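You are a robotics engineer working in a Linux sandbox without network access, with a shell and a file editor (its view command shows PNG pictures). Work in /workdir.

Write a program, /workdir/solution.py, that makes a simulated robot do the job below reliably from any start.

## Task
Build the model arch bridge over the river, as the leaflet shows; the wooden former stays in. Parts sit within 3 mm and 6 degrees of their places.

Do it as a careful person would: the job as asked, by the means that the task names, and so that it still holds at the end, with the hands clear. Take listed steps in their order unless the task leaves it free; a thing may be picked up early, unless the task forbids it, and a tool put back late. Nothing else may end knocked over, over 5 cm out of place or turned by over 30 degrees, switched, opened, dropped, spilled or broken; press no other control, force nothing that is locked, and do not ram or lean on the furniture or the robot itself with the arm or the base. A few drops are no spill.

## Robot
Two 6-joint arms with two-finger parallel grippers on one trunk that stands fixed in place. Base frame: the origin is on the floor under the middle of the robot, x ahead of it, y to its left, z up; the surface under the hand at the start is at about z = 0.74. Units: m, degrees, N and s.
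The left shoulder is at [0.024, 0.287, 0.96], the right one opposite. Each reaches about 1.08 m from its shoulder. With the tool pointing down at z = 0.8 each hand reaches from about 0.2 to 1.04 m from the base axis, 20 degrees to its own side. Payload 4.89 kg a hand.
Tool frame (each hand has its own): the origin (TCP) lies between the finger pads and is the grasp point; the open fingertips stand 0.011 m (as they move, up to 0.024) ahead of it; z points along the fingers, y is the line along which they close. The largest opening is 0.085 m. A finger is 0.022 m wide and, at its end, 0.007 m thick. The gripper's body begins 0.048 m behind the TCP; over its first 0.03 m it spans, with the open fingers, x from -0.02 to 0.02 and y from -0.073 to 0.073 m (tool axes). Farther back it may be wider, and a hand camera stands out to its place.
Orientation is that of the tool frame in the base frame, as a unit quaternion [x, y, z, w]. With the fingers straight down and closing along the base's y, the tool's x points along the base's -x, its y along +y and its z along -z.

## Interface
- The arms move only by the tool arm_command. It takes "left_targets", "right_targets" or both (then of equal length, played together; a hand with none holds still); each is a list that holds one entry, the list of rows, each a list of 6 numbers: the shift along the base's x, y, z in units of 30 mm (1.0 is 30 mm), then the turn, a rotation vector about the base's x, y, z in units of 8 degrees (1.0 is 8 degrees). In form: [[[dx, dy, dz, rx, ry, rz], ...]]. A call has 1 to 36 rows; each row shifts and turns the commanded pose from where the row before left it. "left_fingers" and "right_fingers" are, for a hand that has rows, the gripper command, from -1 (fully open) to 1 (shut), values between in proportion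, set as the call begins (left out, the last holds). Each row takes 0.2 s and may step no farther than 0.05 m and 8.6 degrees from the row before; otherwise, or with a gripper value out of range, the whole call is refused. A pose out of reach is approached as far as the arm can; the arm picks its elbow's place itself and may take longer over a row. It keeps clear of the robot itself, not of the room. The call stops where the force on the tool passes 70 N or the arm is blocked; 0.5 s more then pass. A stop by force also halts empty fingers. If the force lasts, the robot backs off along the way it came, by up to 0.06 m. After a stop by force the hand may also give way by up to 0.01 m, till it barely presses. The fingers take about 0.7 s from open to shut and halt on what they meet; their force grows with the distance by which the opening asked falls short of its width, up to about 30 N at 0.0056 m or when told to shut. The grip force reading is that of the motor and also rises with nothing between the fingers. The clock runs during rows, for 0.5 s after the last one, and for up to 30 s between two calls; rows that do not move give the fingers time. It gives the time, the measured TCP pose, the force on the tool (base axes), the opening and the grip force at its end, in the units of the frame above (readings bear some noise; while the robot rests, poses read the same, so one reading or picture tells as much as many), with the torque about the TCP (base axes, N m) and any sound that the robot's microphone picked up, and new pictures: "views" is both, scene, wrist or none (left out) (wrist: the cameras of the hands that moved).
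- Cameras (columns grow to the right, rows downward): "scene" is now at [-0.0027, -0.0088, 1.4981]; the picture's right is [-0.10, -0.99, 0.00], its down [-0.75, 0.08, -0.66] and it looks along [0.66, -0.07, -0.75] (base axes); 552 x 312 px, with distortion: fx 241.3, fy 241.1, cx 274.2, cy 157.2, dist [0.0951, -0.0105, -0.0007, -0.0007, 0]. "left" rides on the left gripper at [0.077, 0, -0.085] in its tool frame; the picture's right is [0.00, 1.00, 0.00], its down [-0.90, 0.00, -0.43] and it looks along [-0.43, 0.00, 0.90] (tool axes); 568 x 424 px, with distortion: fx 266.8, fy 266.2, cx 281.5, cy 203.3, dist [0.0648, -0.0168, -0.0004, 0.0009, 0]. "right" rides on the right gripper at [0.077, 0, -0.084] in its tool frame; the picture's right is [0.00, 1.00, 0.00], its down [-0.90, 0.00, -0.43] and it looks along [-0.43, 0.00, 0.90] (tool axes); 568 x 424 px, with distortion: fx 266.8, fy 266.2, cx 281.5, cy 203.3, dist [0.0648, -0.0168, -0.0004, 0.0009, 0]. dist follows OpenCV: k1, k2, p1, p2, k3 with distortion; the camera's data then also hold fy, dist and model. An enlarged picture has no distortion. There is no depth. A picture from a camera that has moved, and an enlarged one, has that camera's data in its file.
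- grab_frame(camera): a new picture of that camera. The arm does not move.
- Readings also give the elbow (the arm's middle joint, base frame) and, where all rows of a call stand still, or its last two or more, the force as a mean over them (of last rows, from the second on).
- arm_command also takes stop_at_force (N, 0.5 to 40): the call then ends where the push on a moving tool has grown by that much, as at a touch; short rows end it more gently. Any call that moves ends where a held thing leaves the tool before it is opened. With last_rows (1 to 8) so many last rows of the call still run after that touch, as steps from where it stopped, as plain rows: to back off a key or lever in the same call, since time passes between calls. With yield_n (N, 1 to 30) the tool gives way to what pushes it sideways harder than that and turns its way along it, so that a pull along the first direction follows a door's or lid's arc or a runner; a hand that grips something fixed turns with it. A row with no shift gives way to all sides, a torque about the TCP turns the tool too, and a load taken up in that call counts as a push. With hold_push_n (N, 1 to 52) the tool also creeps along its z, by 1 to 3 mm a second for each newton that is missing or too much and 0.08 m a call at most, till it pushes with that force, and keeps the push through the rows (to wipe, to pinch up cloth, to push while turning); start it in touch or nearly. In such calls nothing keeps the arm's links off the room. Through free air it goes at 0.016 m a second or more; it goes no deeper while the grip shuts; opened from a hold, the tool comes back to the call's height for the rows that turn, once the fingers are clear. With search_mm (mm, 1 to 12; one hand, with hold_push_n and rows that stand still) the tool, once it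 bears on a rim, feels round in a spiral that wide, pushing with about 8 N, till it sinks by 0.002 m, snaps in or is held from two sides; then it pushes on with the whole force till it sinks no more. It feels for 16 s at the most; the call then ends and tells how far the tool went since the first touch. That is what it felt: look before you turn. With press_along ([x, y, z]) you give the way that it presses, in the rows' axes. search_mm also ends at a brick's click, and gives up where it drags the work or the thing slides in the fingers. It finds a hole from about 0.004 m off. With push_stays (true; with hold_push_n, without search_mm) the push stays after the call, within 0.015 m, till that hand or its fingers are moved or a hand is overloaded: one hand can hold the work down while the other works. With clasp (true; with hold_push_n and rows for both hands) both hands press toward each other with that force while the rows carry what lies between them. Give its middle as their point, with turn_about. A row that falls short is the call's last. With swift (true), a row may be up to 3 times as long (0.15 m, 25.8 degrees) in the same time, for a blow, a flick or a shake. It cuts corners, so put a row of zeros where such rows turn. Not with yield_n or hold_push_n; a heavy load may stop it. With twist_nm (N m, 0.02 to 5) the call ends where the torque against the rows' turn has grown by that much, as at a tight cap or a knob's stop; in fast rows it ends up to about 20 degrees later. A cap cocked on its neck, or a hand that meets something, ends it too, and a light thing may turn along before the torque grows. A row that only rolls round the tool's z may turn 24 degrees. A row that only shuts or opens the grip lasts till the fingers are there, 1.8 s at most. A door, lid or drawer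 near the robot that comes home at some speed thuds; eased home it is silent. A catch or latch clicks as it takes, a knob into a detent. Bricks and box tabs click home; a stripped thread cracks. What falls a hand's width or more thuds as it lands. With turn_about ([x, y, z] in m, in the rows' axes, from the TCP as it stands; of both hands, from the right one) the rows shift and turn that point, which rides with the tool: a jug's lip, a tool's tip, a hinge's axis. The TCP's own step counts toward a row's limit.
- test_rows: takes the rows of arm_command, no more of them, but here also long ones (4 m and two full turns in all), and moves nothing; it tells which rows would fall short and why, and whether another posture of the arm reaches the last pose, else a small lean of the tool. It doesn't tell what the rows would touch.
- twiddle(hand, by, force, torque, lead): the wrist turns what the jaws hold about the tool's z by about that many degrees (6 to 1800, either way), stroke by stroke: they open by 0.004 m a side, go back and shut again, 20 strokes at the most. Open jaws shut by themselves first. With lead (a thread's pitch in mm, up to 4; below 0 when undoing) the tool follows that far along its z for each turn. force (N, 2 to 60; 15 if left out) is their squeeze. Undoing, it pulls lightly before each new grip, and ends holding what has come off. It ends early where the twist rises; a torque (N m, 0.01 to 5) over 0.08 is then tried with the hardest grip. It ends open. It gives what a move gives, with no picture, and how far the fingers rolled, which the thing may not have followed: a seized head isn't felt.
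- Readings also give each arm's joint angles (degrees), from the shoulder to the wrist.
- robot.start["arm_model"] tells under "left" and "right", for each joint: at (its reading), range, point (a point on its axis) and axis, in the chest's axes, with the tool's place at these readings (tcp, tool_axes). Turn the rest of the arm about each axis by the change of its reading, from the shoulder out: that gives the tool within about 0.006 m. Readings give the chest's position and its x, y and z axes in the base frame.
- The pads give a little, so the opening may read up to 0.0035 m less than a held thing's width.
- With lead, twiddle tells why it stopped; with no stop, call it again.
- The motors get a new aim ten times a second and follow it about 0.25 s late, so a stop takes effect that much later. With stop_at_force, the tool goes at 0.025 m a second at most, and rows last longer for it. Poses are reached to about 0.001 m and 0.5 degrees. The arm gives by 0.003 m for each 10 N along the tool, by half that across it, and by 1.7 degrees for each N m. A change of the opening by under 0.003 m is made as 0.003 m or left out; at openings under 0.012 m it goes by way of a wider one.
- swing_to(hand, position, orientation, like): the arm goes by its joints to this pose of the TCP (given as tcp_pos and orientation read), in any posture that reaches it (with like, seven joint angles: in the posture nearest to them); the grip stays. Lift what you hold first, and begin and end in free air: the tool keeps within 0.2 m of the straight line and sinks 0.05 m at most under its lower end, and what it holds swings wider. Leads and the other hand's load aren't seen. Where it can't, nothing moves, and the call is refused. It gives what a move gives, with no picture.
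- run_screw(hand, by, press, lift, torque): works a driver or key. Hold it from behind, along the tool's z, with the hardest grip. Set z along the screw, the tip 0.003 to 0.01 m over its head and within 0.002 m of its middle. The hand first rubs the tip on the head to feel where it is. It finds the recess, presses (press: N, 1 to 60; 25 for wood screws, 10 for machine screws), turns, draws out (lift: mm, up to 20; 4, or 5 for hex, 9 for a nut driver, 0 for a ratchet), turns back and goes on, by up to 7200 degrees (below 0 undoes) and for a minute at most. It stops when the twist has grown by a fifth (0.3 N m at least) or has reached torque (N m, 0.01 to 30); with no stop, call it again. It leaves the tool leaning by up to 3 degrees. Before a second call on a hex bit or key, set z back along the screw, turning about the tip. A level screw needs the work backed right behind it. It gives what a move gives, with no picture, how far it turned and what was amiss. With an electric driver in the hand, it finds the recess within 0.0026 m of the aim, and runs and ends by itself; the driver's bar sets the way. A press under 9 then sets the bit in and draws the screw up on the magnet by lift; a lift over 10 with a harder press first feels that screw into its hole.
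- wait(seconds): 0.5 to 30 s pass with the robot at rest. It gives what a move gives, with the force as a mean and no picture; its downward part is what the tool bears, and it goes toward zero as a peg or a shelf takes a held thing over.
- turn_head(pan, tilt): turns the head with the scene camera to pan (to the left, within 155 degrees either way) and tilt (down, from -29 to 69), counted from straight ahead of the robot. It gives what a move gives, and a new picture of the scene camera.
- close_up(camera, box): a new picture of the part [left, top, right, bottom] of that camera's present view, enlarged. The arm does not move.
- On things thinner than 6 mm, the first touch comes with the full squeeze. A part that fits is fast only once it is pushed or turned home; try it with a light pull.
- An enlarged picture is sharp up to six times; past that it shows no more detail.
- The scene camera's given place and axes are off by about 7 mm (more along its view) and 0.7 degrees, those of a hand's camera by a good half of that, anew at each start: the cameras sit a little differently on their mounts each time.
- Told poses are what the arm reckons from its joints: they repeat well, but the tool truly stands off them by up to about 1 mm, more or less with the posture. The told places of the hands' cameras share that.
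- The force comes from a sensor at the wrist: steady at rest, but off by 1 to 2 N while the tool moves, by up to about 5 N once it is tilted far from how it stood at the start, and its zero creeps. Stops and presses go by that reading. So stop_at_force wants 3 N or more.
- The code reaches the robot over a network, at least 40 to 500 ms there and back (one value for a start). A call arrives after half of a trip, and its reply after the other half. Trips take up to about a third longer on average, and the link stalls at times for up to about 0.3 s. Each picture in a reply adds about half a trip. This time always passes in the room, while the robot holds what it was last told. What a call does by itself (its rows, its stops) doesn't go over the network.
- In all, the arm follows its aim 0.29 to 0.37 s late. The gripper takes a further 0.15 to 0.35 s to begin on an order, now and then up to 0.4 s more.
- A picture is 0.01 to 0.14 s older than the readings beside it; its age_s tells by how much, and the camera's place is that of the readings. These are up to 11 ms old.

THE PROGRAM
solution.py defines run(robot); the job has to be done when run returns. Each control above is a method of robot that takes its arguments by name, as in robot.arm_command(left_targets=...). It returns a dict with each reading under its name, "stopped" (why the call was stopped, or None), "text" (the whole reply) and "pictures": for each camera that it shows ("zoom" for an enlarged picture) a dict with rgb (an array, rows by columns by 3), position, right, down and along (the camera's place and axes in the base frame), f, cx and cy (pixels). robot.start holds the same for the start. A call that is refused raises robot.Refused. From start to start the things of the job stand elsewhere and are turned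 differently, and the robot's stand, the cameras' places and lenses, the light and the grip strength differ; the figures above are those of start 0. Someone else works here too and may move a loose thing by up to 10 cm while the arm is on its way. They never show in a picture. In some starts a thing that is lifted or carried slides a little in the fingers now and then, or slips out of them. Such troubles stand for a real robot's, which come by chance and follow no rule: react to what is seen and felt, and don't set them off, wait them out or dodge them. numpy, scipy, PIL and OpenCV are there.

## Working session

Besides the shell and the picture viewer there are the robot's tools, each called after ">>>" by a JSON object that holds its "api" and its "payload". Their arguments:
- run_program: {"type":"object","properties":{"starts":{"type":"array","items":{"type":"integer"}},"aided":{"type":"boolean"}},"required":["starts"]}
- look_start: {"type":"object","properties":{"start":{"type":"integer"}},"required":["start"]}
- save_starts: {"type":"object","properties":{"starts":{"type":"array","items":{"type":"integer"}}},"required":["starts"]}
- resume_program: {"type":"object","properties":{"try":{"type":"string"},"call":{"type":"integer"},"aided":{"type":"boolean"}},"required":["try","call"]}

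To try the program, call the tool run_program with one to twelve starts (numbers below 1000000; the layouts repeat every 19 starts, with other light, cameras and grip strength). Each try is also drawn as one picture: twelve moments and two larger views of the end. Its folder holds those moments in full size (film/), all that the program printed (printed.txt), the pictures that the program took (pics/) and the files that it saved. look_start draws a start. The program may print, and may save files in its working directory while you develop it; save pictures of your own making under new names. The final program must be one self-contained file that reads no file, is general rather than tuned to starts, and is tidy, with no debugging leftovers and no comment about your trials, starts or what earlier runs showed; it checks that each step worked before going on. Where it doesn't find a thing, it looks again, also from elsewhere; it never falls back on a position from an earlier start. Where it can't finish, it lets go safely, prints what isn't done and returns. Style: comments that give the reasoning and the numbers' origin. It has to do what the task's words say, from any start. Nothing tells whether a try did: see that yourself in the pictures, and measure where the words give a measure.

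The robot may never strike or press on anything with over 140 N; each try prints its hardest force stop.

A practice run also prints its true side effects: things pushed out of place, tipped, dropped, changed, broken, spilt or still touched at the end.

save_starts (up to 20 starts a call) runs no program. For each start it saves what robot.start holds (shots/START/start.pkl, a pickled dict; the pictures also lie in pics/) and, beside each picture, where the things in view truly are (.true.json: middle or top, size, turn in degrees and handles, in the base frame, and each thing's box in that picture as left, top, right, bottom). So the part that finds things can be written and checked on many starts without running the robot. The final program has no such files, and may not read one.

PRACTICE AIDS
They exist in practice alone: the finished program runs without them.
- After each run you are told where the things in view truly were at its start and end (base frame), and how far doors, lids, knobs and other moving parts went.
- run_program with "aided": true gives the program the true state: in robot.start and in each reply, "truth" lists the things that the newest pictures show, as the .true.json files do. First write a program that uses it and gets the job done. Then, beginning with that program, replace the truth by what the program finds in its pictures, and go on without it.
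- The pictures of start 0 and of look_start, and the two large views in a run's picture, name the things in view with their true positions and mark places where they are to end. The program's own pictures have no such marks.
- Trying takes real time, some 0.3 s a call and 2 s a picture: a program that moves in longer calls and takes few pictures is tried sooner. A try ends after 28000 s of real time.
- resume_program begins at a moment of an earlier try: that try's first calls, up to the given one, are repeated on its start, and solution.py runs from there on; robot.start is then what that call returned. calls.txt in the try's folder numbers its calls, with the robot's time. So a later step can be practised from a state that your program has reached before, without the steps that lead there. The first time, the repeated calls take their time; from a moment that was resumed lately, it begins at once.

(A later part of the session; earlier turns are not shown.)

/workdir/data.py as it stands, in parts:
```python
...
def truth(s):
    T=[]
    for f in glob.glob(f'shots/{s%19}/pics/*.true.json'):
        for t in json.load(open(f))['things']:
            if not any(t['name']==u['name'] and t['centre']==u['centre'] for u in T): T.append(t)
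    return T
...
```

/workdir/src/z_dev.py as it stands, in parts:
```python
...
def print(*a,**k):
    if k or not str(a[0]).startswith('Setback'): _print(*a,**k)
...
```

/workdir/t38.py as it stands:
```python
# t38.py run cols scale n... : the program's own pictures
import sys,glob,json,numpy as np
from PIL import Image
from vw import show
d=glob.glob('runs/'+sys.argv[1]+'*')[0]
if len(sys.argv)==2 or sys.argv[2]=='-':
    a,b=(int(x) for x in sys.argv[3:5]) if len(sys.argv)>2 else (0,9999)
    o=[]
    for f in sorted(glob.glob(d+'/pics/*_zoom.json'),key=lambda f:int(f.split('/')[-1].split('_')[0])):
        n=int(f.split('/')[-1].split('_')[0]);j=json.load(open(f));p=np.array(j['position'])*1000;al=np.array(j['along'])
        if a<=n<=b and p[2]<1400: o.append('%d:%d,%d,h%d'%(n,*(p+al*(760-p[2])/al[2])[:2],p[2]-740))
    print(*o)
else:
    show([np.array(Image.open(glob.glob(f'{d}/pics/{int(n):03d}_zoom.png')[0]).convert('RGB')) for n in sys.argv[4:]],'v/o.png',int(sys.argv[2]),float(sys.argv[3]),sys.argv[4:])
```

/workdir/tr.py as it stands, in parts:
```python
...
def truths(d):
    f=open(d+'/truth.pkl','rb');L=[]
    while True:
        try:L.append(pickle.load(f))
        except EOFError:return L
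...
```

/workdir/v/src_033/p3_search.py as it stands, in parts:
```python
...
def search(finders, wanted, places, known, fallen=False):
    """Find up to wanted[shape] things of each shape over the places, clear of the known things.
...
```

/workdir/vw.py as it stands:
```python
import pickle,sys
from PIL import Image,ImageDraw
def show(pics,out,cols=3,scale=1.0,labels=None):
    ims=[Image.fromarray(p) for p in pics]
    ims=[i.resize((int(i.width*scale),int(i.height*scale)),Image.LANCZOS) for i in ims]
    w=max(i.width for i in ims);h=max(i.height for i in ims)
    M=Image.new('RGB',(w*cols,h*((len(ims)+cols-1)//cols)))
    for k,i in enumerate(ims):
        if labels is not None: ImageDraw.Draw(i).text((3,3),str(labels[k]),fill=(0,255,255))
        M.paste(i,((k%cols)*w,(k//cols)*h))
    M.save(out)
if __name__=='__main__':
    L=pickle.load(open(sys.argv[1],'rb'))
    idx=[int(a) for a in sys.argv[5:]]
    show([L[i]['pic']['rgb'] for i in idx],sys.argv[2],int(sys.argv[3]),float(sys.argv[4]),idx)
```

>>> {"api": "run_program", "payload": {"starts": [103,104,105,106,107,108,109,110]}}

```text
start 103: the program ran to its end; ended at 7216 s after 2191 calls; force stops 0; side effects: none; picture: runs/036_start103/film.png
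truly, at the start (base frame, m): brick abutment middle [0.548, 0.2, 0.765], turned -100.0 degrees; curved brick spandrel middle [0.7, 0.337, 0.763], turned 8.0 degrees; brick abutment middle [0.604, 0.039, 0.765], turned 115.0 degrees; curved brick spandrel middle [0.762, -0.101, 0.763], turned -93.0 degrees; wooden arch former middle [0.869, 0.275, 0.77], turned 94.0 degrees; brick arch segment middle [0.651, 0.253, 0.749], turned -94.0 degrees; brick arch segment middle [0.667, -0.038, 0.749], turned -169.0 degrees; brick arch segment middle [0.571, 0.345, 0.749], turned 74.0 degrees; brick arch segment middle [0.611, 0.165, 0.749], turned -166.0 degrees; keystone middle [0.676, 0.187, 0.749], turned 46.0 degrees; road deck middle [0.882, 0.089, 0.746], turned -94.0 degrees; parapet wall middle [0.754, 0.415, 0.751], turned -168.0 degrees; parapet wall middle [0.626, -0.149, 0.751], turned 42.0 degrees; model poplar tree middle [0.815, -0.012, 0.791], turned -79.0 degrees; model poplar tree middle [0.523, 0.041, 0.791], turned 40.0 degrees; plastered partition middle [0.661, -0.283, 0.79], turned -90.0 degrees
truly, at the end (base frame, m): brick abutment middle [0.756, 0.2, 0.773], turned 90.0 degrees; curved brick spandrel middle [0.756, 0.188, 0.815], turned 90.0 degrees; brick abutment middle [0.756, 0.04, 0.773], turned -90.0 degrees; curved brick spandrel middle [0.756, 0.052, 0.815], turned -90.0 degrees; wooden arch former middle [0.756, 0.12, 0.78], turned -90.0 degrees; brick arch segment middle [0.757, 0.168, 0.797], turned 90.0 degrees; brick arch segment middle [0.756, 0.146, 0.813], turned -90.0 degrees; brick arch segment middle [0.756, 0.093, 0.813], turned 90.0 degrees; brick arch segment middle [0.756, 0.071, 0.797], turned -90.0 degrees; keystone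 middle [0.756, 0.12, 0.819], turned 90.0 degrees; road deck middle [0.756, 0.12, 0.834], turned -90.0 degrees; parapet wall middle [0.776, 0.12, 0.846], turned -90.0 degrees; parapet wall middle [0.736, 0.12, 0.846], turned 90.0 degrees; model poplar tree middle [0.818, 0.07, 0.769], turned -11.0 degrees; model poplar tree middle [0.81, 0.212, 0.795], turned -140.0 degrees
Setback: the abutment is no longer in the fingers.
Setback: the abutment is no longer in the fingers.
Setback: the former is no longer in the fingers.
Setback: the tree is no longer in the fingers.
Setback: the tree isn't where it was thought to be.
Setback: the tree isn't where it was thought to be.
Setback: the tree isn't where it was thought to be.
Setback: the tree isn't where it was thought to be.
Setback: the tree isn't where it was thought to be.
Setback: no tree is to be seen.
Setback: no tree is to be seen.
Setback: no tree is to be seen.
Setback: no tree is to be seen.
Setback: no tree is to be seen.
Setback: no tree is to be seen.
Not done: 1 x tree.

start 104: the program ran to its end; ended at 898 s after 351 calls; force stops 0; side effects: none; picture: runs/036_start104/film.png
truly, at the start (base frame, m): brick abutment middle [0.662, 0.186, 0.765], turned 14.0 degrees; curved brick spandrel middle [0.577, 0.093, 0.763], turned -71.0 degrees; brick abutment middle [0.552, -0.194, 0.765], turned -164.0 degrees; curved brick spandrel middle [0.717, -0.195, 0.763], turned -74.0 degrees; wooden arch former middle [0.877, 0.213, 0.77], turned -35.0 degrees; brick arch segment middle [0.589, -0.057, 0.749], turned -117.0 degrees; brick arch segment middle [0.962, -0.176, 0.749], turned 161.0 degrees; brick arch segment middle [0.555, 0.212, 0.749], turned -44.0 degrees; brick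 arch segment middle [0.659, 0.059, 0.749], turned -84.0 degrees; keystone middle [0.639, -0.256, 0.749], turned 86.0 degrees; road deck middle [0.89, 0.022, 0.746], turned -88.0 degrees; parapet wall middle [0.797, 0.303, 0.751], turned 170.0 degrees; parapet wall middle [0.798, -0.3, 0.751], turned 10.0 degrees; model poplar tree middle [0.703, -0.113, 0.791], turned 15.0 degrees; model poplar tree middle [0.818, -0.111, 0.791], turned 131.0 degrees; plastered partition middle [0.661, -0.383, 0.79], turned -90.0 degrees
truly, at the end (base frame, m): brick abutment middle [0.756, -0.06, 0.773], turned -90.0 degrees; curved brick spandrel middle [0.756, 0.089, 0.815], turned 90.0 degrees; brick abutment middle [0.756, 0.1, 0.773], turned 90.0 degrees; curved brick spandrel middle [0.756, -0.048, 0.815], turned -90.0 degrees; wooden arch former middle [0.756, 0.02, 0.78], turned -90.0 degrees; brick arch segment middle [0.756, 0.068, 0.797], turned -90.0 degrees; brick arch segment middle [0.755, 0.047, 0.813], turned -90.0 degrees; brick arch segment middle [0.757, -0.028, 0.797], turned 90.0 degrees; brick arch segment middle [0.756, -0.007, 0.813], turned 90.0 degrees; keystone middle [0.756, 0.02, 0.819], turned -90.0 degrees; road deck middle [0.757, 0.021, 0.834], turned -90.0 degrees; parapet wall middle [0.777, 0.021, 0.846], turned 90.0 degrees; parapet wall middle [0.737, 0.021, 0.846], turned 90.0 degrees; model poplar tree middle [0.809, 0.112, 0.795], turned 164.0 degrees; model poplar tree middle [0.81, -0.072, 0.795], turned -53.0 degrees; door panel middle [0.661, -0.473, 0.775], turned -90.0 degrees

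start 105: the program ran to its end; ended at 984 s after 403 calls; force stops 0; side effects: none; picture: runs/036_start105/film.png
truly, at the start (base frame, m): brick abutment middle [0.593, 0.12, 0.765], turned 118.0 degrees; curved brick spandrel middle [0.673, 0.239, 0.763], turned -99.0 degrees; brick abutment middle [0.594, -0.054, 0.765], turned 111.0 degrees; curved brick spandrel middle [0.651, -0.195, 0.763], turned 87.0 degrees; wooden arch former middle [0.794, 0.222, 0.77], turned -78.0 degrees; brick arch segment middle [0.908, 0.251, 0.749], turned 101.0 degrees; brick arch segment middle [0.513, 0.081, 0.749], turned 28.0 degrees; brick arch segment middle [0.474, 0.17, 0.749], turned 66.0 degrees; brick arch segment middle [0.475, -0.061, 0.749], turned -5.0 degrees; keystone middle [0.516, -0.189, 0.749], turned 68.0 degrees; road deck middle [0.858, -0.003, 0.746], turned -89.0 degrees; parapet wall middle [0.731, 0.32, 0.751], turned 2.0 degrees; parapet wall middle [0.593, -0.266, 0.751], turned 175.0 degrees; model poplar tree middle [0.866, -0.258, 0.791], turned 9.0 degrees; model poplar tree middle [0.864, -0.182, 0.791], turned 70.0 degrees; plastered partition middle [0.611, -0.383, 0.79], turned -90.0 degrees
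truly, at the end (base frame, m): brick abutment middle [0.706, 0.1, 0.773], turned 90.0 degrees; curved brick spandrel middle [0.705, -0.049, 0.815], turned -90.0 degrees; brick abutment middle [0.706, -0.06, 0.773], turned -90.0 degrees; curved brick spandrel middle [0.705, 0.088, 0.815], turned 90.0 degrees; wooden arch former middle [0.706, 0.02, 0.78], turned -90.0 degrees; brick arch segment middle [0.706, 0.068, 0.797], turned -90.0 degrees; brick arch segment middle [0.705, -0.007, 0.813], turned 90.0 degrees; brick arch segment middle [0.705, 0.046, 0.813], turned 90.0 degrees; brick arch segment middle [0.705, -0.029, 0.797], turned -90.0 degrees; keystone middle [0.705, 0.019, 0.819], turned 90.0 degrees; road deck middle [0.705, 0.019, 0.834], turned 90.0 degrees; parapet wall middle [0.725, 0.019, 0.846], turned -91.0 degrees; parapet wall middle [0.685, 0.019, 0.846], turned 90.0 degrees; model poplar tree middle [0.759, 0.112, 0.795], turned 172.0 degrees; model poplar tree middle [0.76, -0.073, 0.795], turned -108.0 degrees; door panel middle [0.611, -0.473, 0.775], turned -90.0 degrees
Setback: the arch segment isn't where it was thought to be.
Setback: the tree doesn't look right in its seat.

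start 106: the program ran to its end; ended at 915 s after 344 calls; force stops 0; side effects: none; picture: runs/036_start106/film.png
truly, at the start (base frame, m): brick abutment middle [0.619, 0.188, 0.765], turned 156.0 degrees; curved brick spandrel middle [0.706, 0.177, 0.763], turned 83.0 degrees; brick abutment middle [0.677, -0.243, 0.765], turned -97.0 degrees; curved brick spandrel middle [0.448, -0.021, 0.763], turned -29.0 degrees; wooden arch former middle [0.801, 0.175, 0.77], turned -80.0 degrees; brick arch segment middle [0.585, 0.053, 0.749], turned 83.0 degrees; brick arch segment middle [0.53, -0.289, 0.749], turned 117.0 degrees; brick arch segment middle [0.524, 0.12, 0.749], turned 54.0 degrees; brick arch segment middle [0.604, -0.203, 0.749], turned 35.0 degrees; keystone middle [0.533, -0.084, 0.749], turned 1.0 degrees; road deck middle [0.83, -0.01, 0.746], turned -85.0 degrees; parapet wall middle [0.778, 0.268, 0.751], turned 10.0 degrees; parapet wall middle [0.756, -0.326, 0.751], turned 166.0 degrees; model poplar tree middle [0.593, -0.102, 0.791], turned 108.0 degrees; model poplar tree middle [0.719, -0.157, 0.791], turned -154.0 degrees; plastered partition middle [0.611, -0.433, 0.79], turned -90.0 degrees
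truly, at the end (base frame, m): brick abutment middle [0.706, 0.05, 0.773], turned 90.0 degrees; curved brick spandrel middle [0.706, -0.098, 0.815], turned -90.0 degrees; brick abutment middle [0.706, -0.11, 0.773], turned -90.0 degrees; curved brick spandrel middle [0.706, 0.038, 0.815], turned 90.0 degrees; wooden arch former middle [0.706, -0.03, 0.78], turned 90.0 degrees; brick arch segment middle [0.706, -0.078, 0.797], turned 90.0 degrees; brick arch segment middle [0.706, -0.003, 0.813], turned 90.0 degrees; brick arch segment middle [0.706, 0.018, 0.797], turned 90.0 degrees; brick arch segment middle [0.705, -0.057, 0.813], turned -90.0 degrees; keystone middle [0.706, -0.03, 0.819], turned 90.0 degrees; road deck middle [0.706, -0.03, 0.834], turned -90.0 degrees; parapet wall middle [0.726, -0.03, 0.846], turned -90.0 degrees; parapet wall middle [0.686, -0.031, 0.846], turned -90.0 degrees; model poplar tree middle [0.759, 0.062, 0.795], turned -176.0 degrees; model poplar tree middle [0.76, -0.122, 0.795], turned -169.0 degrees; door panel middle [0.611, -0.523, 0.775], turned -90.0 degrees

start 107: the program ran to its end; ended at 1145 s after 417 calls; force stops 0; side effects: none; picture: runs/036_start107/film.png
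truly, at the start (base frame, m): brick abutment middle [0.722, 0.298, 0.765], turned -147.0 degrees; curved brick spandrel middle [0.618, 0.275, 0.763], turned 120.0 degrees; brick abutment middle [0.732, -0.187, 0.765], turned -104.0 degrees; curved brick spandrel middle [0.8, -0.145, 0.763], turned 91.0 degrees; wooden arch former middle [0.906, 0.26, 0.77], turned 91.0 degrees; brick arch segment middle [0.629, 0.11, 0.749], turned -138.0 degrees; brick arch segment middle [0.553, -0.176, 0.749], turned 50.0 degrees; brick arch segment middle [0.844, 0.272, 0.749], turned -168.0 degrees; brick arch segment middle [0.621, -0.017, 0.749], turned 62.0 degrees; keystone middle [0.696, -0.075, 0.749], turned 100.0 degrees; road deck middle [0.941, 0.07, 0.746], turned -90.0 degrees; parapet wall middle [0.72, 0.104, 0.751], turned 88.0 degrees; parapet wall middle [0.886, 0.059, 0.751], turned -90.0 degrees; model poplar tree middle [0.924, -0.157, 0.791], turned 136.0 degrees; model poplar tree middle [0.577, -0.086, 0.791], turned -1.0 degrees; plastered partition middle [0.711, -0.333, 0.79], turned -90.0 degrees
truly, at the end (base frame, m): brick abutment middle [0.805, -0.01, 0.773], turned -90.0 degrees; curved brick spandrel middle [0.806, 0.002, 0.815], turned -90.0 degrees; brick abutment middle [0.806, 0.15, 0.773], turned 90.0 degrees; curved brick spandrel middle [0.806, 0.138, 0.815], turned 90.0 degrees; wooden arch former middle [0.806, 0.07, 0.78], turned -90.0 degrees; brick arch segment middle [0.805, 0.043, 0.813], turned 90.0 degrees; brick arch segment middle [0.806, 0.022, 0.797], turned -90.0 degrees; brick arch segment middle [0.806, 0.118, 0.797], turned -90.0 degrees; brick arch segment middle [0.805, 0.097, 0.813], turned -90.0 degrees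; keystone middle [0.806, 0.07, 0.819], turned -90.0 degrees; road deck middle [0.805, 0.07, 0.834], turned -90.0 degrees; parapet wall middle [0.825, 0.07, 0.846], turned 90.0 degrees; parapet wall middle [0.785, 0.07, 0.846], turned 89.0 degrees; model poplar tree middle [0.859, -0.022, 0.795], turned 114.0 degrees
Setback: the abutment isn't where it was thought to be.
Setback: the abutment is no longer in the fingers.

start 108: the program ran to its end; ended at 850 s after 321 calls; force stops 0; side effects: none; picture: runs/036_start108/film.png
truly, at the start (base frame, m): brick abutment middle [0.628, 0.183, 0.765], turned -2.0 degrees; curved brick spandrel middle [0.783, 0.098, 0.763], turned 7.0 degrees; brick abutment middle [0.604, -0.248, 0.765], turned -152.0 degrees; curved brick spandrel middle [0.786, -0.3, 0.763], turned 167.0 degrees; wooden arch former middle [0.575, 0.046, 0.77], turned 82.0 degrees; brick arch segment middle [0.685, 0.053, 0.749], turned -64.0 degrees; brick arch segment middle [0.558, -0.118, 0.749], turned -80.0 degrees; brick arch segment middle [0.629, -0.17, 0.749], turned -69.0 degrees; brick arch segment middle [0.663, -0.085, 0.749], turned -40.0 degrees; keystone middle [0.913, 0.137, 0.749], turned -166.0 degrees; road deck middle [0.933, -0.029, 0.746], turned 104.0 degrees; parapet wall middle [0.892, 0.205, 0.751], turned 12.0 degrees; parapet wall middle [0.791, -0.387, 0.751], turned 175.0 degrees; model poplar tree middle [0.687, -0.335, 0.791], turned -42.0 degrees; model poplar tree middle [0.913, -0.206, 0.791], turned -123.0 degrees; plastered partition middle [0.711, -0.483, 0.79], turned -90.0 degrees
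truly, at the end (base frame, m): brick abutment middle [0.806, 0.0, 0.773], turned 90.0 degrees; curved brick spandrel middle [0.806, -0.012, 0.815], turned 90.0 degrees; brick abutment middle [0.805, -0.16, 0.773], turned -90.0 degrees; curved brick spandrel middle [0.806, -0.148, 0.815], turned -90.0 degrees; wooden arch former middle [0.806, -0.08, 0.78], turned 90.0 degrees; brick arch segment middle [0.806, -0.031, 0.797], turned -90.0 degrees; brick arch segment middle [0.806, -0.128, 0.797], turned 90.0 degrees; brick arch segment middle [0.806, -0.053, 0.813], turned 90.0 degrees; brick arch segment middle [0.806, -0.107, 0.813], turned -90.0 degrees; keystone middle [0.806, -0.08, 0.819], turned 90.0 degrees; road deck middle [0.806, -0.08, 0.834], turned 90.0 degrees; parapet wall middle [0.787, -0.08, 0.846], turned -90.0 degrees; parapet wall middle [0.827, -0.08, 0.846], turned -90.0 degrees; model poplar tree middle [0.86, 0.012, 0.795], turned -107.0 degrees; door panel middle [0.711, -0.573, 0.775], turned -90.0 degrees; plastered partition middle [0.711, -0.483, 0.79], turned -90.0 degrees

start 109: the program ran to its end; ended at 5385 s after 1641 calls; force stops 0; side effects: ab abutment0 on the floor; picture: runs/036_start109/film.png
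truly, at the start (base frame, m): brick abutment middle [0.853, 0.138, 0.765], turned 15.0 degrees; curved brick spandrel middle [0.601, 0.089, 0.763], turned 1.0 degrees; brick abutment middle [0.576, -0.257, 0.765], turned 162.0 degrees; curved brick spandrel middle [0.876, -0.306, 0.763], turned -92.0 degrees; wooden arch former middle [0.968, 0.116, 0.77], turned -127.0 degrees; brick arch segment middle [0.748, 0.046, 0.749], turned -111.0 degrees; brick arch segment middle [0.75, -0.042, 0.749], turned 22.0 degrees; brick arch segment middle [0.674, -0.044, 0.749], turned 24.0 degrees; brick arch segment middle [0.57, -0.163, 0.749], turned -8.0 degrees; keystone middle [1.0, -0.318, 0.749], turned 120.0 degrees; road deck middle [1.0, -0.11, 0.746], turned -91.0 degrees; parapet wall middle [0.863, 0.219, 0.751], turned -8.0 degrees; parapet wall middle [0.862, -0.384, 0.751], turned -7.0 degrees; model poplar tree middle [0.746, -0.146, 0.791], turned 136.0 degrees; model poplar tree middle [0.678, -0.124, 0.791], turned -91.0 degrees; plastered partition middle [0.761, -0.483, 0.79], turned -90.0 degrees
truly, at the end (base frame, m): brick abutment middle [0.228, 0.369, 0.025], turned -64.0 degrees; curved brick spandrel middle [0.601, 0.089, 0.763], turned 1.0 degrees; brick abutment middle [0.856, -0.16, 0.773], turned -90.0 degrees; curved brick spandrel middle [0.876, -0.306, 0.763], turned -92.0 degrees; wooden arch former middle [0.968, 0.116, 0.77], turned -127.0 degrees; brick arch segment middle [0.748, 0.046, 0.749], turned -111.0 degrees; brick arch segment middle [0.75, -0.042, 0.749], turned 22.0 degrees; brick arch segment middle [0.674, -0.044, 0.749], turned 24.0 degrees; brick arch segment middle [0.57, -0.163, 0.749], turned -8.0 degrees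; keystone middle [1.0, -0.318, 0.749], turned 120.0 degrees; road deck middle [1.0, -0.11, 0.746], turned -91.0 degrees; parapet wall middle [0.863, 0.219, 0.751], turned -8.0 degrees; parapet wall middle [0.862, -0.384, 0.751], turned -7.0 degrees; model poplar tree middle [0.746, -0.146, 0.791], turned 136.0 degrees; model poplar tree middle [0.678, -0.124, 0.791], turned -91.0 degrees
Setback: the abutment is no longer in the fingers.
Setback: no abutment is to be seen.
Setback: no abutment is to be seen.
Setback: no abutment is to be seen.
Setback: no abutment is to be seen.
Setback: no abutment is to be seen.
Setback: no abutment is to be seen.
Setback: no abutment is to be seen.
Setback: no abutment is to be seen.
Setback: no abutment is to be seen.
Setback: no abutment is to be seen.
Not done: 1 x abutment.
Not done: 1 x former.
Not done: 2 x arch segment.
Not done: 2 x arch segment.
Not done: 1 x keystone.
Not done: 2 x spandrel.
Not done: 1 x deck.
Not done: 2 x parapet.
Not done: 2 x tree.

start 110: the program ran to its end; ended at 895 s after 363 calls; force stops 0; side effects: none; picture: runs/036_start110/film.png
truly, at the start (base frame, m): brick abutment middle [0.634, 0.303, 0.765], turned 178.0 degrees; curved brick spandrel middle [0.85, 0.257, 0.763], turned 64.0 degrees; brick abutment middle [0.725, -0.27, 0.765], turned -136.0 degrees; curved brick spandrel middle [0.54, -0.305, 0.763], turned 52.0 degrees; wooden arch former middle [0.779, 0.229, 0.77], turned -90.0 degrees; brick arch segment middle [0.634, 0.235, 0.749], turned -41.0 degrees; brick arch segment middle [0.655, -0.154, 0.749], turned 64.0 degrees; brick arch segment middle [0.719, 0.238, 0.749], turned 158.0 degrees; brick arch segment middle [0.609, 0.142, 0.749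], turned 92.0 degrees; keystone middle [0.53, 0.058, 0.749], turned 79.0 degrees; road deck middle [0.842, -0.066, 0.746], turned -89.0 degrees; parapet wall middle [0.512, 0.211, 0.751], turned 69.0 degrees; parapet wall middle [0.554, -0.132, 0.751], turned -99.0 degrees; model poplar tree middle [0.8, -0.313, 0.791], turned 173.0 degrees; model poplar tree middle [0.727, -0.17, 0.791], turned 53.0 degrees; plastered partition middle [0.611, -0.383, 0.79], turned -90.0 degrees
truly, at the end (base frame, m): brick abutment middle [0.706, -0.06, 0.773], turned -90.0 degrees; curved brick spandrel middle [0.706, -0.049, 0.815], turned -90.0 degrees; brick abutment middle [0.706, 0.1, 0.773], turned 90.0 degrees; curved brick spandrel middle [0.706, 0.088, 0.815], turned 90.0 degrees; wooden arch former middle [0.706, 0.019, 0.78], turned -90.0 degrees; brick arch segment middle [0.706, 0.068, 0.797], turned -90.0 degrees; brick arch segment middle [0.706, 0.046, 0.813], turned 90.0 degrees; brick arch segment middle [0.707, -0.029, 0.797], turned -90.0 degrees; brick arch segment middle [0.706, -0.007, 0.813], turned 90.0 degrees; keystone middle [0.705, 0.019, 0.819], turned 90.0 degrees; road deck middle [0.705, 0.019, 0.834], turned -90.0 degrees; parapet wall middle [0.725, 0.018, 0.846], turned -90.0 degrees; parapet wall middle [0.685, 0.019, 0.846], turned 90.0 degrees; model poplar tree middle [0.759, -0.072, 0.795], turned 23.0 degrees; model poplar tree middle [0.759, 0.111, 0.795], turned 83.0 degrees; door panel middle [0.611, -0.473, 0.775], turned -90.0 degrees
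Setback: the abutment isn't where it was thought to be.
```

```bash
cd /workdir
sed -n 1,200p runs/036_start109/calls.txt | awk '{printf "%s:%s:%s ", $1,$2,substr($4,1,5)}' | fold -w 200 | sed -n 3,8p; python3 t38.py 036_start109 - 50 130; ls runs/036_start109/film
```

```text
03.1:close 31:111.4:arm_c 32:112.7:arm_c 33:112.8:close 34:117.0:arm_c 35:117.0:close 36:117.2:close 37:117.3:close 38:117.4:close 39:123.7:arm_c 40:130.6:arm_c 41:130.7:close 42:130.8:close 43:130.9:
close 44:131.1:close 45:138.3:arm_c 46:138.4:close 47:138.6:close 48:138.7:close 49:138.8:close 50:172.9:arm_c 51:172.9:close 52:174.4:arm_c 53:177.5:arm_c 54:179.4:arm_c 55:187.7:arm_c 56:191.0:arm_c
 57:191.1:close 58:191.2:close 59:192.9:arm_c 60:198.4:arm_c 61:199.4:arm_c 62:202.2:arm_c 63:204.1:arm_c 64:205.6:arm_c 65:205.7:close 66:205.8:close 67:214.4:arm_c 68:215.5:arm_c 69:223.9:arm_c 70:2
23.9:close 71:225.4:arm_c 72:228.5:arm_c 73:230.6:arm_c 74:236.1:arm_c 75:243.7:arm_c 76:245.4:arm_c 77:247.2:arm_c 78:254.5:arm_c 79:254.6:close 80:254.7:close 81:254.8:close 82:255.0:close 83:262.1:
arm_c 84:263.8:arm_c 85:265.5:arm_c 86:273.1:arm_c 87:273.2:close 88:273.3:close 89:273.4:close 90:273.5:close 91:280.6:arm_c 92:280.7:close 93:280.8:close 94:295.9:close 95:296.0:close 96:296.1:close
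 97:296.2:close 98:309.1:arm_c 99:309.1:close 100:309.2:close 101:309.4:close 102:309.5:close 103:326.4:arm_c 104:333.1:arm_c 105:333.2:close 106:333.4:close 107:333.5:close 108:333.6:close 109:350.1:
51:875,-252,h423 56:865,122,h425 57:865,122,h425 58:865,122,h425 59:865,122,h425 68:577,-259,h169 75:854,-149,h152 84:855,-160,h177 90:849,137,h160 101:882,-23,h344 102:882,-23,h344 103:882,-23,h344 104:882,-23,h344 110:882,20,h344 111:882,20,h344 112:882,20,h344 113:882,20,h344 124:953,-16,h403 125:953,-16,h403 126:953,-16,h403 127:953,-16,h403
00_0s.png
01_99s.png
02_198s.png
03_450s.png
04_757s.png
05_1378s.png
06_1702s.png
07_2348s.png
08_2910s.png
09_3983s.png
10_4654s.png
11_5385s.png
```

View /workdir/runs/036_start109/film.png

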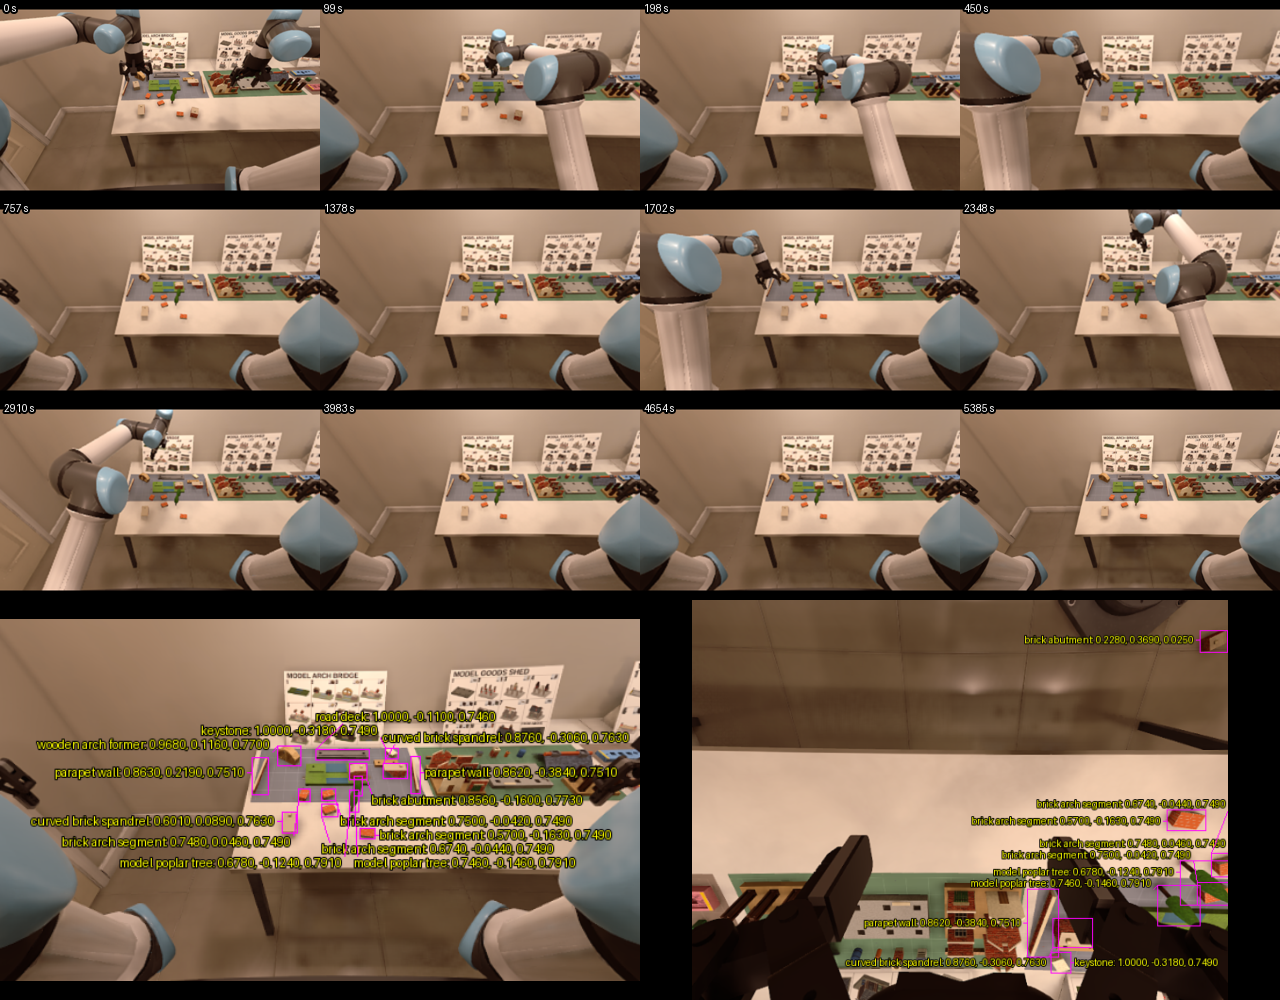

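```bash
cd /workdir && cat t40.py; cat tt.py; cat exp2.py; grep -n "#dev" src/p*.py | cut -c1-220; grep -h -B3 -A1 "no longer" runs/026_*/log.txt | cut -c1-260 | head -30
```

```text
# t40.py : grips per shape over dev runs: opening at shut, stops at shut, natural losses
import glob,re,collections,sys
S=collections.defaultdict(lambda:[0,0,0]);rows=collections.defaultdict(list)
for f in sorted(glob.glob('runs/*/log.txt')):
    run=f.split('/')[1];L=open(f).read().splitlines();cur=None
    for i,l in enumerate(L):
        m=re.search(r'\] (move|handover) (arch segment|\w+) (left|right)',l)
        if m: cur=m.group(2);hand=m.group(3)
        m=re.search(r'\] shut ([\d.]+) ([\d.]+)',l)
        if m and cur:
            o,w=map(float,m.groups())
            if not w-4<o<w+4: continue
            st='left the tool' in L[i-1];res='ok';slid=''
            for k in L[i+1:]:
                if 'INJECT' in k: res='inj';break
                if 'no longer' in k: res='LOST';break
                if '] over #' in k and not re.search(r'\[([^\]]*)\] [\d.]+$',k): break
                if '] over #' in k:
                    v=[float(x) for x in re.search(r'\[([^\]]*)\] [\d.]+$',k).group(1).split()];slid=f'~{(v[0]**2+v[1]**2+v[2]**2)**.5:.0f}' if (v[0]**2+v[1]**2+v[2]**2)>6 else '';break
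                if '] move ' in k: break
            if res!='inj':
                key=cur+(' gentle' if cur=='tree' and run>='022' else '');S[key][0]+=1;S[key][1]+=res=='LOST';S[key][2]+=bool(slid)
            if cur=='tree': rows[run].append(f"{o:.1f}{hand[0]}{'!' if st else ''}{'' if res=='ok' else ':'+res}{slid}")
for k,v in S.items(): print(k,'grips %d lost %d slid %d'%tuple(v))
for r,v in rows.items(): print(r,*v)
# tt.py run name a b : truth trace
from tr import *
last=None
for c,k,t in truths('runs/'+sys.argv[1]):
    if int(sys.argv[3])<=c<=int(sys.argv[4]):
        s=[(tuple(int(round(v*1000)) for v in x['centre']),x['tilt']) for x in t if sys.argv[2] in x['name']]
        if s!=last and s: print(c,*s)
        last=s
import numpy as np
def run(robot):
    h='right'
    def go(rows,asked=None):
        k={h+'_fingers':float(np.clip(1-asked/42.6,-1,1))} if asked is not None else {}
        r=robot.arm_command(**{h+'_targets':[rows]},**k)
        return f"{r[h+'_opening']*1000:.1f}/{r[h+'_finger_force']:.0f}N"+('!' if r['stopped'] else '')
    Z=[[0]*6]
    for asked in (27.8,27.8,26.8,26,25,24,0,27.8):
        print(asked,go(Z*4,asked),*[go(Z) for _ in range(6)],'| open',go(Z*4,43.8),flush=True)
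src/p3_search.py:81:        self.grey = grey  #dev
src/p5_robot.py:118:            if stopped:  #dev
src/p5_robot.py:119:                note("stopped", self.name, stopped[:70], self.force, self.tool[:3, 3], self.opening)  #dev
src/p5_robot.py:168:        note("shut", self.opening, grasp.width, self.force, difference(tool, self.tool))  #dev
src/p6_job.py:91:            note("base", view, found)  #dev
src/p6_job.py:111:                    note("calibrate", view, [seen], seen.score)  #dev
src/p6_job.py:128:        note("mounts", values, support, arrange(values)[0][2].middle, difference(np.eye(4), arrange(values)[0][2].pose)[5])  #dev
src/p6_job.py:173:        for finder in finders:  #dev
src/p6_job.py:174:            note("survey", finder.view, self.things())  #dev
src/p6_job.py:192:        for finder in finders:  #dev
src/p6_job.py:193:            note("stock", finder.view, self.things(), "grey", finder.grey, "site", site, len(self.fixtures), len(self.loose))  #dev
src/p6_job.py:199:        note("missing", finders[0].view, found, [rest_of(thing) for thing in found])  #dev
src/p6_job.py:224:                note("doubtful", thing.shape.name, thing.score, thing.middle)  #dev
src/p6_job.py:245:        note("recheck", thing.shape.name, built, score, shown, seen.score, apart(seen, thing), norm(seen.middle - thing.middle), covered)  #dev
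src/p6_job.py:432:        note("confirm", view, [seen], score, seen.score, difference(thing.pose, seen.pose)[[0, 1, 5]])  #dev
src/p6_job.py:472:        note("guides", values, _)  #dev
src/p6_job.py:494:        note("over", views[0], [seen] + [Thing(t.shape, offset @ t.pose) for t in guides], difference(hand.held.pose, inv(tool) @ seen.pose), seen.score)  #dev
src/p6_job.py:495:        note("overhead", views[1], [seen] + [Thing(t.shape, offset @ t.pose) for t in guides])  #dev
src/p6_job.py:502:        free = hand.force  #dev
src/p6_job.py:504:        note("seat", difference(put, hand.tool), hand.force - free)  #dev
src/p6_job.py:535:        note("placed", views[0], [seen], seen.score, apart(seen, due), seen.middle - due.middle, difference(due.pose, seen.pose)[3:])  #dev
src/p6_job.py:536:        note("placedhead", views[1], [seen])  #dev
src/p6_job.py:554:        note("move", move.thing.shape.name, hand.name, move.thing.middle, rest_of(move.thing), move.cost, "to", move.goal[:3, 3], move.grasp.tool is not None and move.grasp.tool[:3, 2], move.put[:3, 2],
src/p6_job.py:584:        note("handover", shape.name, giver.name, thing.middle, place[:3, 3], give.grip[:3, 3], take.grip[:3, 3])  #dev
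src/p6_job.py:594:        note("taking", view, [seen], seen.score, difference(giver.load.pose, seen.pose))  #dev
src/p6_job.py:610:        note("drag", thing.shape.name, hand.name, tool[:3, 3], tool[:3, 2], slide)  #dev
src/p6_job.py:618:        note("press", hand.force - free, difference(tool, hand.tool))  #dev
src/p6_job.py:623:        note("dragged", hand.force - free, difference(tool, hand.tool))  #dev
src/p6_job.py:631:        note("push", thing.shape.name, hand.name, tool[:3, 3], tool[:3, 2], slide)  #dev
src/p6_job.py:688:            note("TROUBLE", trouble)  #dev
src/p6_job.py:694:            import traceback; note("CRASH", traceback.format_exc())  #dev
src/p6_job.py:712:        note("end", len(self.built), __import__("resource").getrusage(0).ru_maxrss // 1024)  #dev
[69 239s 275r] confirm #20 0.86 0.97 [ 1.07 -0.42 -0.12]
[72 246s 281r] shut 43.30 43.60 [-0.5  0.1  0.2] [ 0.04 -0.37  0.35 -0.   -0.    0.02]
[73 252s 287r] stopped right stopped in row 24 (right hand): the held thing left the tool; the comm [ 0.   1.2 -0.2] [ 797.46 -161.24  825.47] 13.70
[73 252s 287r] TROUBLE the abutment is no longer in the fingers
[89 284s 315r] stock #21 grey [133.96 129.05 134.69] site [ 797.42 -161.19  740.43] 4 13
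--
[230 652s 651r] confirm #62 0.79 1.00 [-0.14 -0.27  0.12]
[233 658s 655r] shut 46.00 46.10 [ 0.3 -0.7 -0.4] [-0.29  0.02  0.   -0.1   0.13 -0.06]
[234 664s 661r] stopped left stopped in row 20 (left hand): the held thing left the tool; the comma [ 0.   0.2 -0.3] [877.74  67.44 871.03] 15.20
[234 664s 661r] TROUBLE the keystone is no longer in the fingers
[250 695s 684r] stock #63 grey [145.41 140.98 151.98] site [879.28  66.51 740.43] 4 7
--
[205 563s 596r] confirm #60 0.83 0.96 [0.21 0.5  0.16]
[208 570s 600r] shut 43.30 43.40 [-0.2 -0.3 -0.1] [-0.17  0.13  0.11 -0.27 -0.24 -0.01]
[209 576s 609r] stopped left stopped in row 30 (left hand): the held thing left the tool; the comma [-0.1  0.   0.1] [755.12  -7.73 851.46] 32.70
[209 576s 609r] TROUBLE the spandrel is no longer in the fingers
[223 606s 630r] stock #61 grey [141.16 131.66 136.01] site [755.11   2.47 740.63] 4 5
--
[138 382s 415r] confirm #37 0.94 0.99 [ 1.5   0.12 -0.18]
[141 388s 419r] shut 43.20 43.20 [-0.8 -0.8 -0.1] [0.24 0.36 0.43 0.43 0.05 0.17]
[142 393s 424r] stopped left stopped in row 18 (left hand): the held thing left the tool; the comma [-0.8 -0.9 -0.7] [701.2   95.41 855.21] 20.80
[142 393s 424r] TROUBLE the arch segment is no longer in the fingers
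[158 418s 447r] stock #38 grey [159.1  146.12 142.61] site [702.24  85.94 740.47] 4 11
--
[210 574s 599r] confirm #56 0.94 1.00 [-0.49  0.07  0.03]
[213 579s 603r] shut 43.50 43.20 [-0.9  2.5  0.1] [-0.29  0.27 -0.17 -0.08 -0.33 -0.09]
[215 588s 611r] stopped right stopped in row 1 (right hand): the held thing left the tool; the comma [-0.5  1.8 -0.3] [646.7  140.89 812.19] 16.80
[215 588s 611r] TROUBLE the arch segment is no longer in the fingers
[235 630s 641r] stock #57 grey [159.1  146.12 142.61] site [661.57 131.58 740.47] 4 9
--
```

```bash
cd /workdir && cat > t46.py <<'EOF'
# t46.py : natural slips in dev runs: where the hand stopped, where the part was found
import glob,re,numpy as np,os
from tr import truths
key={'abutment':'abutment','keystone':'keystone','spandrel':'spandrel','arch segment':'arch segment','former':'former','deck':'deck','parapet':'parapet','tree':'tree'}
for f in sorted(glob.glob('runs/*/log.txt')):
    run=f.split('/')[1];L=open(f).read().splitlines();inj=False;T=None
    for i,l in enumerate(L):
        if '] shut ' in l: inj=False;shut=l;c0=int(l[1:].split()[0])
        if 'INJECT' in l: inj=True
        m=re.search(r'TROUBLE the (.*) is no longer',l)
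        if m and not inj:
            c=int(l[1:].split()[0]);n=m.group(1)
            st=re.search(r'row (\d+).*\] \[([^\]]*)\] ([\d.]+)$',L[i-1])
            if not st: continue
            hand=np.array([float(x) for x in st.group(2).split()])
            land=None
            if os.path.exists(f'runs/{run}/truth.pkl'):
                T=T or list(truths('runs/'+run))
                before={tuple(np.round(x['centre'],3)) for cc,k,t in T if cc<=c0 for x in t if key[n] in x['name']}
                for cc,k,t in T:
                    if c<cc<c+60:
                        new=[x for x in t if key[n] in x['name'] and min([np.linalg.norm(np.array(x['centre'])-b) for b in before],default=1)>.003]
                        if new: land=np.array(new[0]['centre'])*1000;tilt=new[0]['tilt'];break
            if land is None:
                for k in L[i+1:i+30]:
                    mm=re.search(r'missing #\d+ .*'+n[:9]+r' ([\d.]+) \[([^\]]*)\]',k)
                    if mm and float(mm.group(1))>.7: land=np.array([float(x) for x in mm.group(2).split()]);tilt='?';break
            print(run[:3]+':'+run[9:],n[:8],'call+%d'%(c-c0),'row',st.group(1),'h%d'%(hand[2]-740),'open',st.group(3),'->',None if land is None else ('%.0f mm'%np.linalg.norm((land-hand)[:2]),int(land[2]),tilt))
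EOF
python3 t46.py 2>&1 | tr -d "()'" | head -90
```

```text
014:5 abutment call+1 row 6 h123 open 9.60 -> 16 mm, 765, 0
015:14 arch seg call+1 row 5 h134 open 20.00 -> 160 mm, 855, 50
015:14 tree call+1 row 10 h216 open 0.00 -> 196 mm, 755, 88
016:25 former call+1 row 8 h164 open 0.00 -> 44 mm, 756, 90
017:28 arch seg call+1 row 11 h134 open 0.00 -> 97 mm, 749, 0
017:30 former call+1 row 6 h140 open 0.00 -> 451 mm, 851, 94
018:24 spandrel call+1 row 5 h120 open 31.80 -> 9 mm, 763, 0
018:24 deck call+1 row 10 h151 open 0.00 -> 98 mm, 753, 15
018:36 abutment call+1 row 6 h100 open 34.00 -> 25 mm, 765, 0
019:36 abutment call+1 row 13 h105 open 0.00 -> 29 mm, 765, 0
019:36 spandrel call+1 row 6 h101 open 0.00 -> 44 mm, 763, 0
020:37 former call+1 row 7 h144 open 0.00 -> 42 mm, 756, 90
020:37 tree call+1 row 6 h213 open 0.00 -> 245 mm, 755, 88
020:38 spandrel call+1 row 10 h119 open 8.40 -> 35 mm, 762, 90
020:38 spandrel call+1 row 5 h108 open 0.00 -> 26 mm, 760, 172
020:38 tree call+1 row 29 h144 open 0.00 -> 166 mm, 755, 88
020:38 tree call+1 row 13 h65 open 0.00 -> 59 mm, 755, 88
022:43 arch seg call+1 row 19 h150 open 32.00 -> 50 mm, 753, 78
022:44 arch seg call+1 row 27 h95 open 0.00 -> 44 mm, 749, 0
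022:44 deck call+1 row 32 h147 open 2.70 -> 57 mm, 746, 0
022:44 parapet call+1 row 4 h124 open 0.00 -> 204 mm, 896, 3
022:44 tree call+2 row 17 h92 open 27.30 -> 36 mm, 755, 88
022:46 former call+1 row 9 h145 open 0.00 -> 30 mm, 770, 0
022:46 former call+1 row 5 h127 open 0.00 -> 53 mm, 770, 0
022:46 spandrel call+1 row 5 h101 open 0.00 -> 21 mm, 763, 0
022:46 tree call+1 row 5 h194 open 29.20 -> 684 mm, 1061, 17
022:47 abutment call+1 row 8 h166 open 11.20 -> 258 mm, 795, 0
022:48 tree call+1 row 5 h157 open 28.10 -> 312 mm, 861, 0
023:50 former call+1 row 6 h143 open 0.00 -> 211 mm, 801, 0
023:53 deck call+1 row 16 h135 open 44.50 -> 3 mm, 834, 0
023:55 tree call+1 row 35 h155 open 27.60 -> 81 mm, 769, 88
024:55 tree call+1 row 23 h88 open 28.10 -> 68 mm, 755, 88
025:49 keystone call+1 row 6 h129 open 12.00 -> 252 mm, 854, 0
025:51 arch seg call+1 row 24 h114 open 13.30 -> 56 mm, 749, 0
025:57 abutment call+1 row 8 h72 open 7.90 -> 49 mm, 765, 0
025:58 tree call+1 row 26 h156 open 27.70 -> 69 mm, 769, 88
025:59 tree call+1 row 2 h101 open 28.10 -> 0 mm, 791, ?
025:59 tree call+1 row 6 h205 open 27.60 -> 221 mm, 817, 2
025:59 tree call+1 row 5 h158 open 27.60 -> 288 mm, 817, 2
025:60 tree call+1 row 7 h156 open 28.00 -> 84 mm, 876, 0
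025:61 tree call+1 row 35 h103 open 28.30 -> 104 mm, 755, 88
026:51 abutment call+1 row 24 h85 open 13.70 -> 60 mm, 774, 20
026:51 keystone call+1 row 20 h131 open 15.20 -> 113 mm, 749, 180
026:63 spandrel call+1 row 30 h111 open 32.70 -> 9 mm, 815, 0
026:64 arch seg call+1 row 18 h115 open 20.80 -> 91 mm, 749, 0
026:64 arch seg call+2 row 1 h72 open 16.80 -> 111 mm, 753, 78
026:64 deck call+1 row 5 h146 open 0.00 -> 33 mm, 746, 0
026:65 arch seg call+1 row 11 h113 open 22.80 -> 9 mm, 749, 0
026:65 spandrel call+1 row 7 h139 open 32.90 -> 76 mm, 782, 90
026:65 spandrel call+1 row 5 h118 open 28.30 -> 261 mm, 784, 0
026:65 spandrel call+1 row 15 h103 open 8.00 -> 11 mm, 762, 90
026:66 tree call+1 row 9 h156 open 28.10 -> 79 mm, 755, 88
031:83 arch seg call+1 row 8 h130 open 0.00 -> 37 mm, 749, 0
031:83 spandrel call+1 row 13 h108 open 5.60 -> 21 mm, 763, 0
031:83 tree call+1 row 27 h104 open 27.60 -> 3 mm, 795, 4
031:83 tree call+1 row 6 h159 open 28.10 -> 60 mm, 756, 95
031:83 tree call+1 row 12 h159 open 28.10 -> 46 mm, 755, 88
031:83 tree call+1 row 7 h73 open 28.40 -> 22 mm, 755, 88
031:83 tree call+1 row 8 h75 open 28.40 -> 119 mm, 756, 94
033:83 spandrel call+1 row 11 h107 open 0.00 -> 34 mm, 763, 0
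034:89 tree call+1 row 22 h159 open 25.60 -> 118 mm, 756, 95
034:93 arch seg call+1 row 18 h130 open 31.50 -> 251 mm, 749, 180
```

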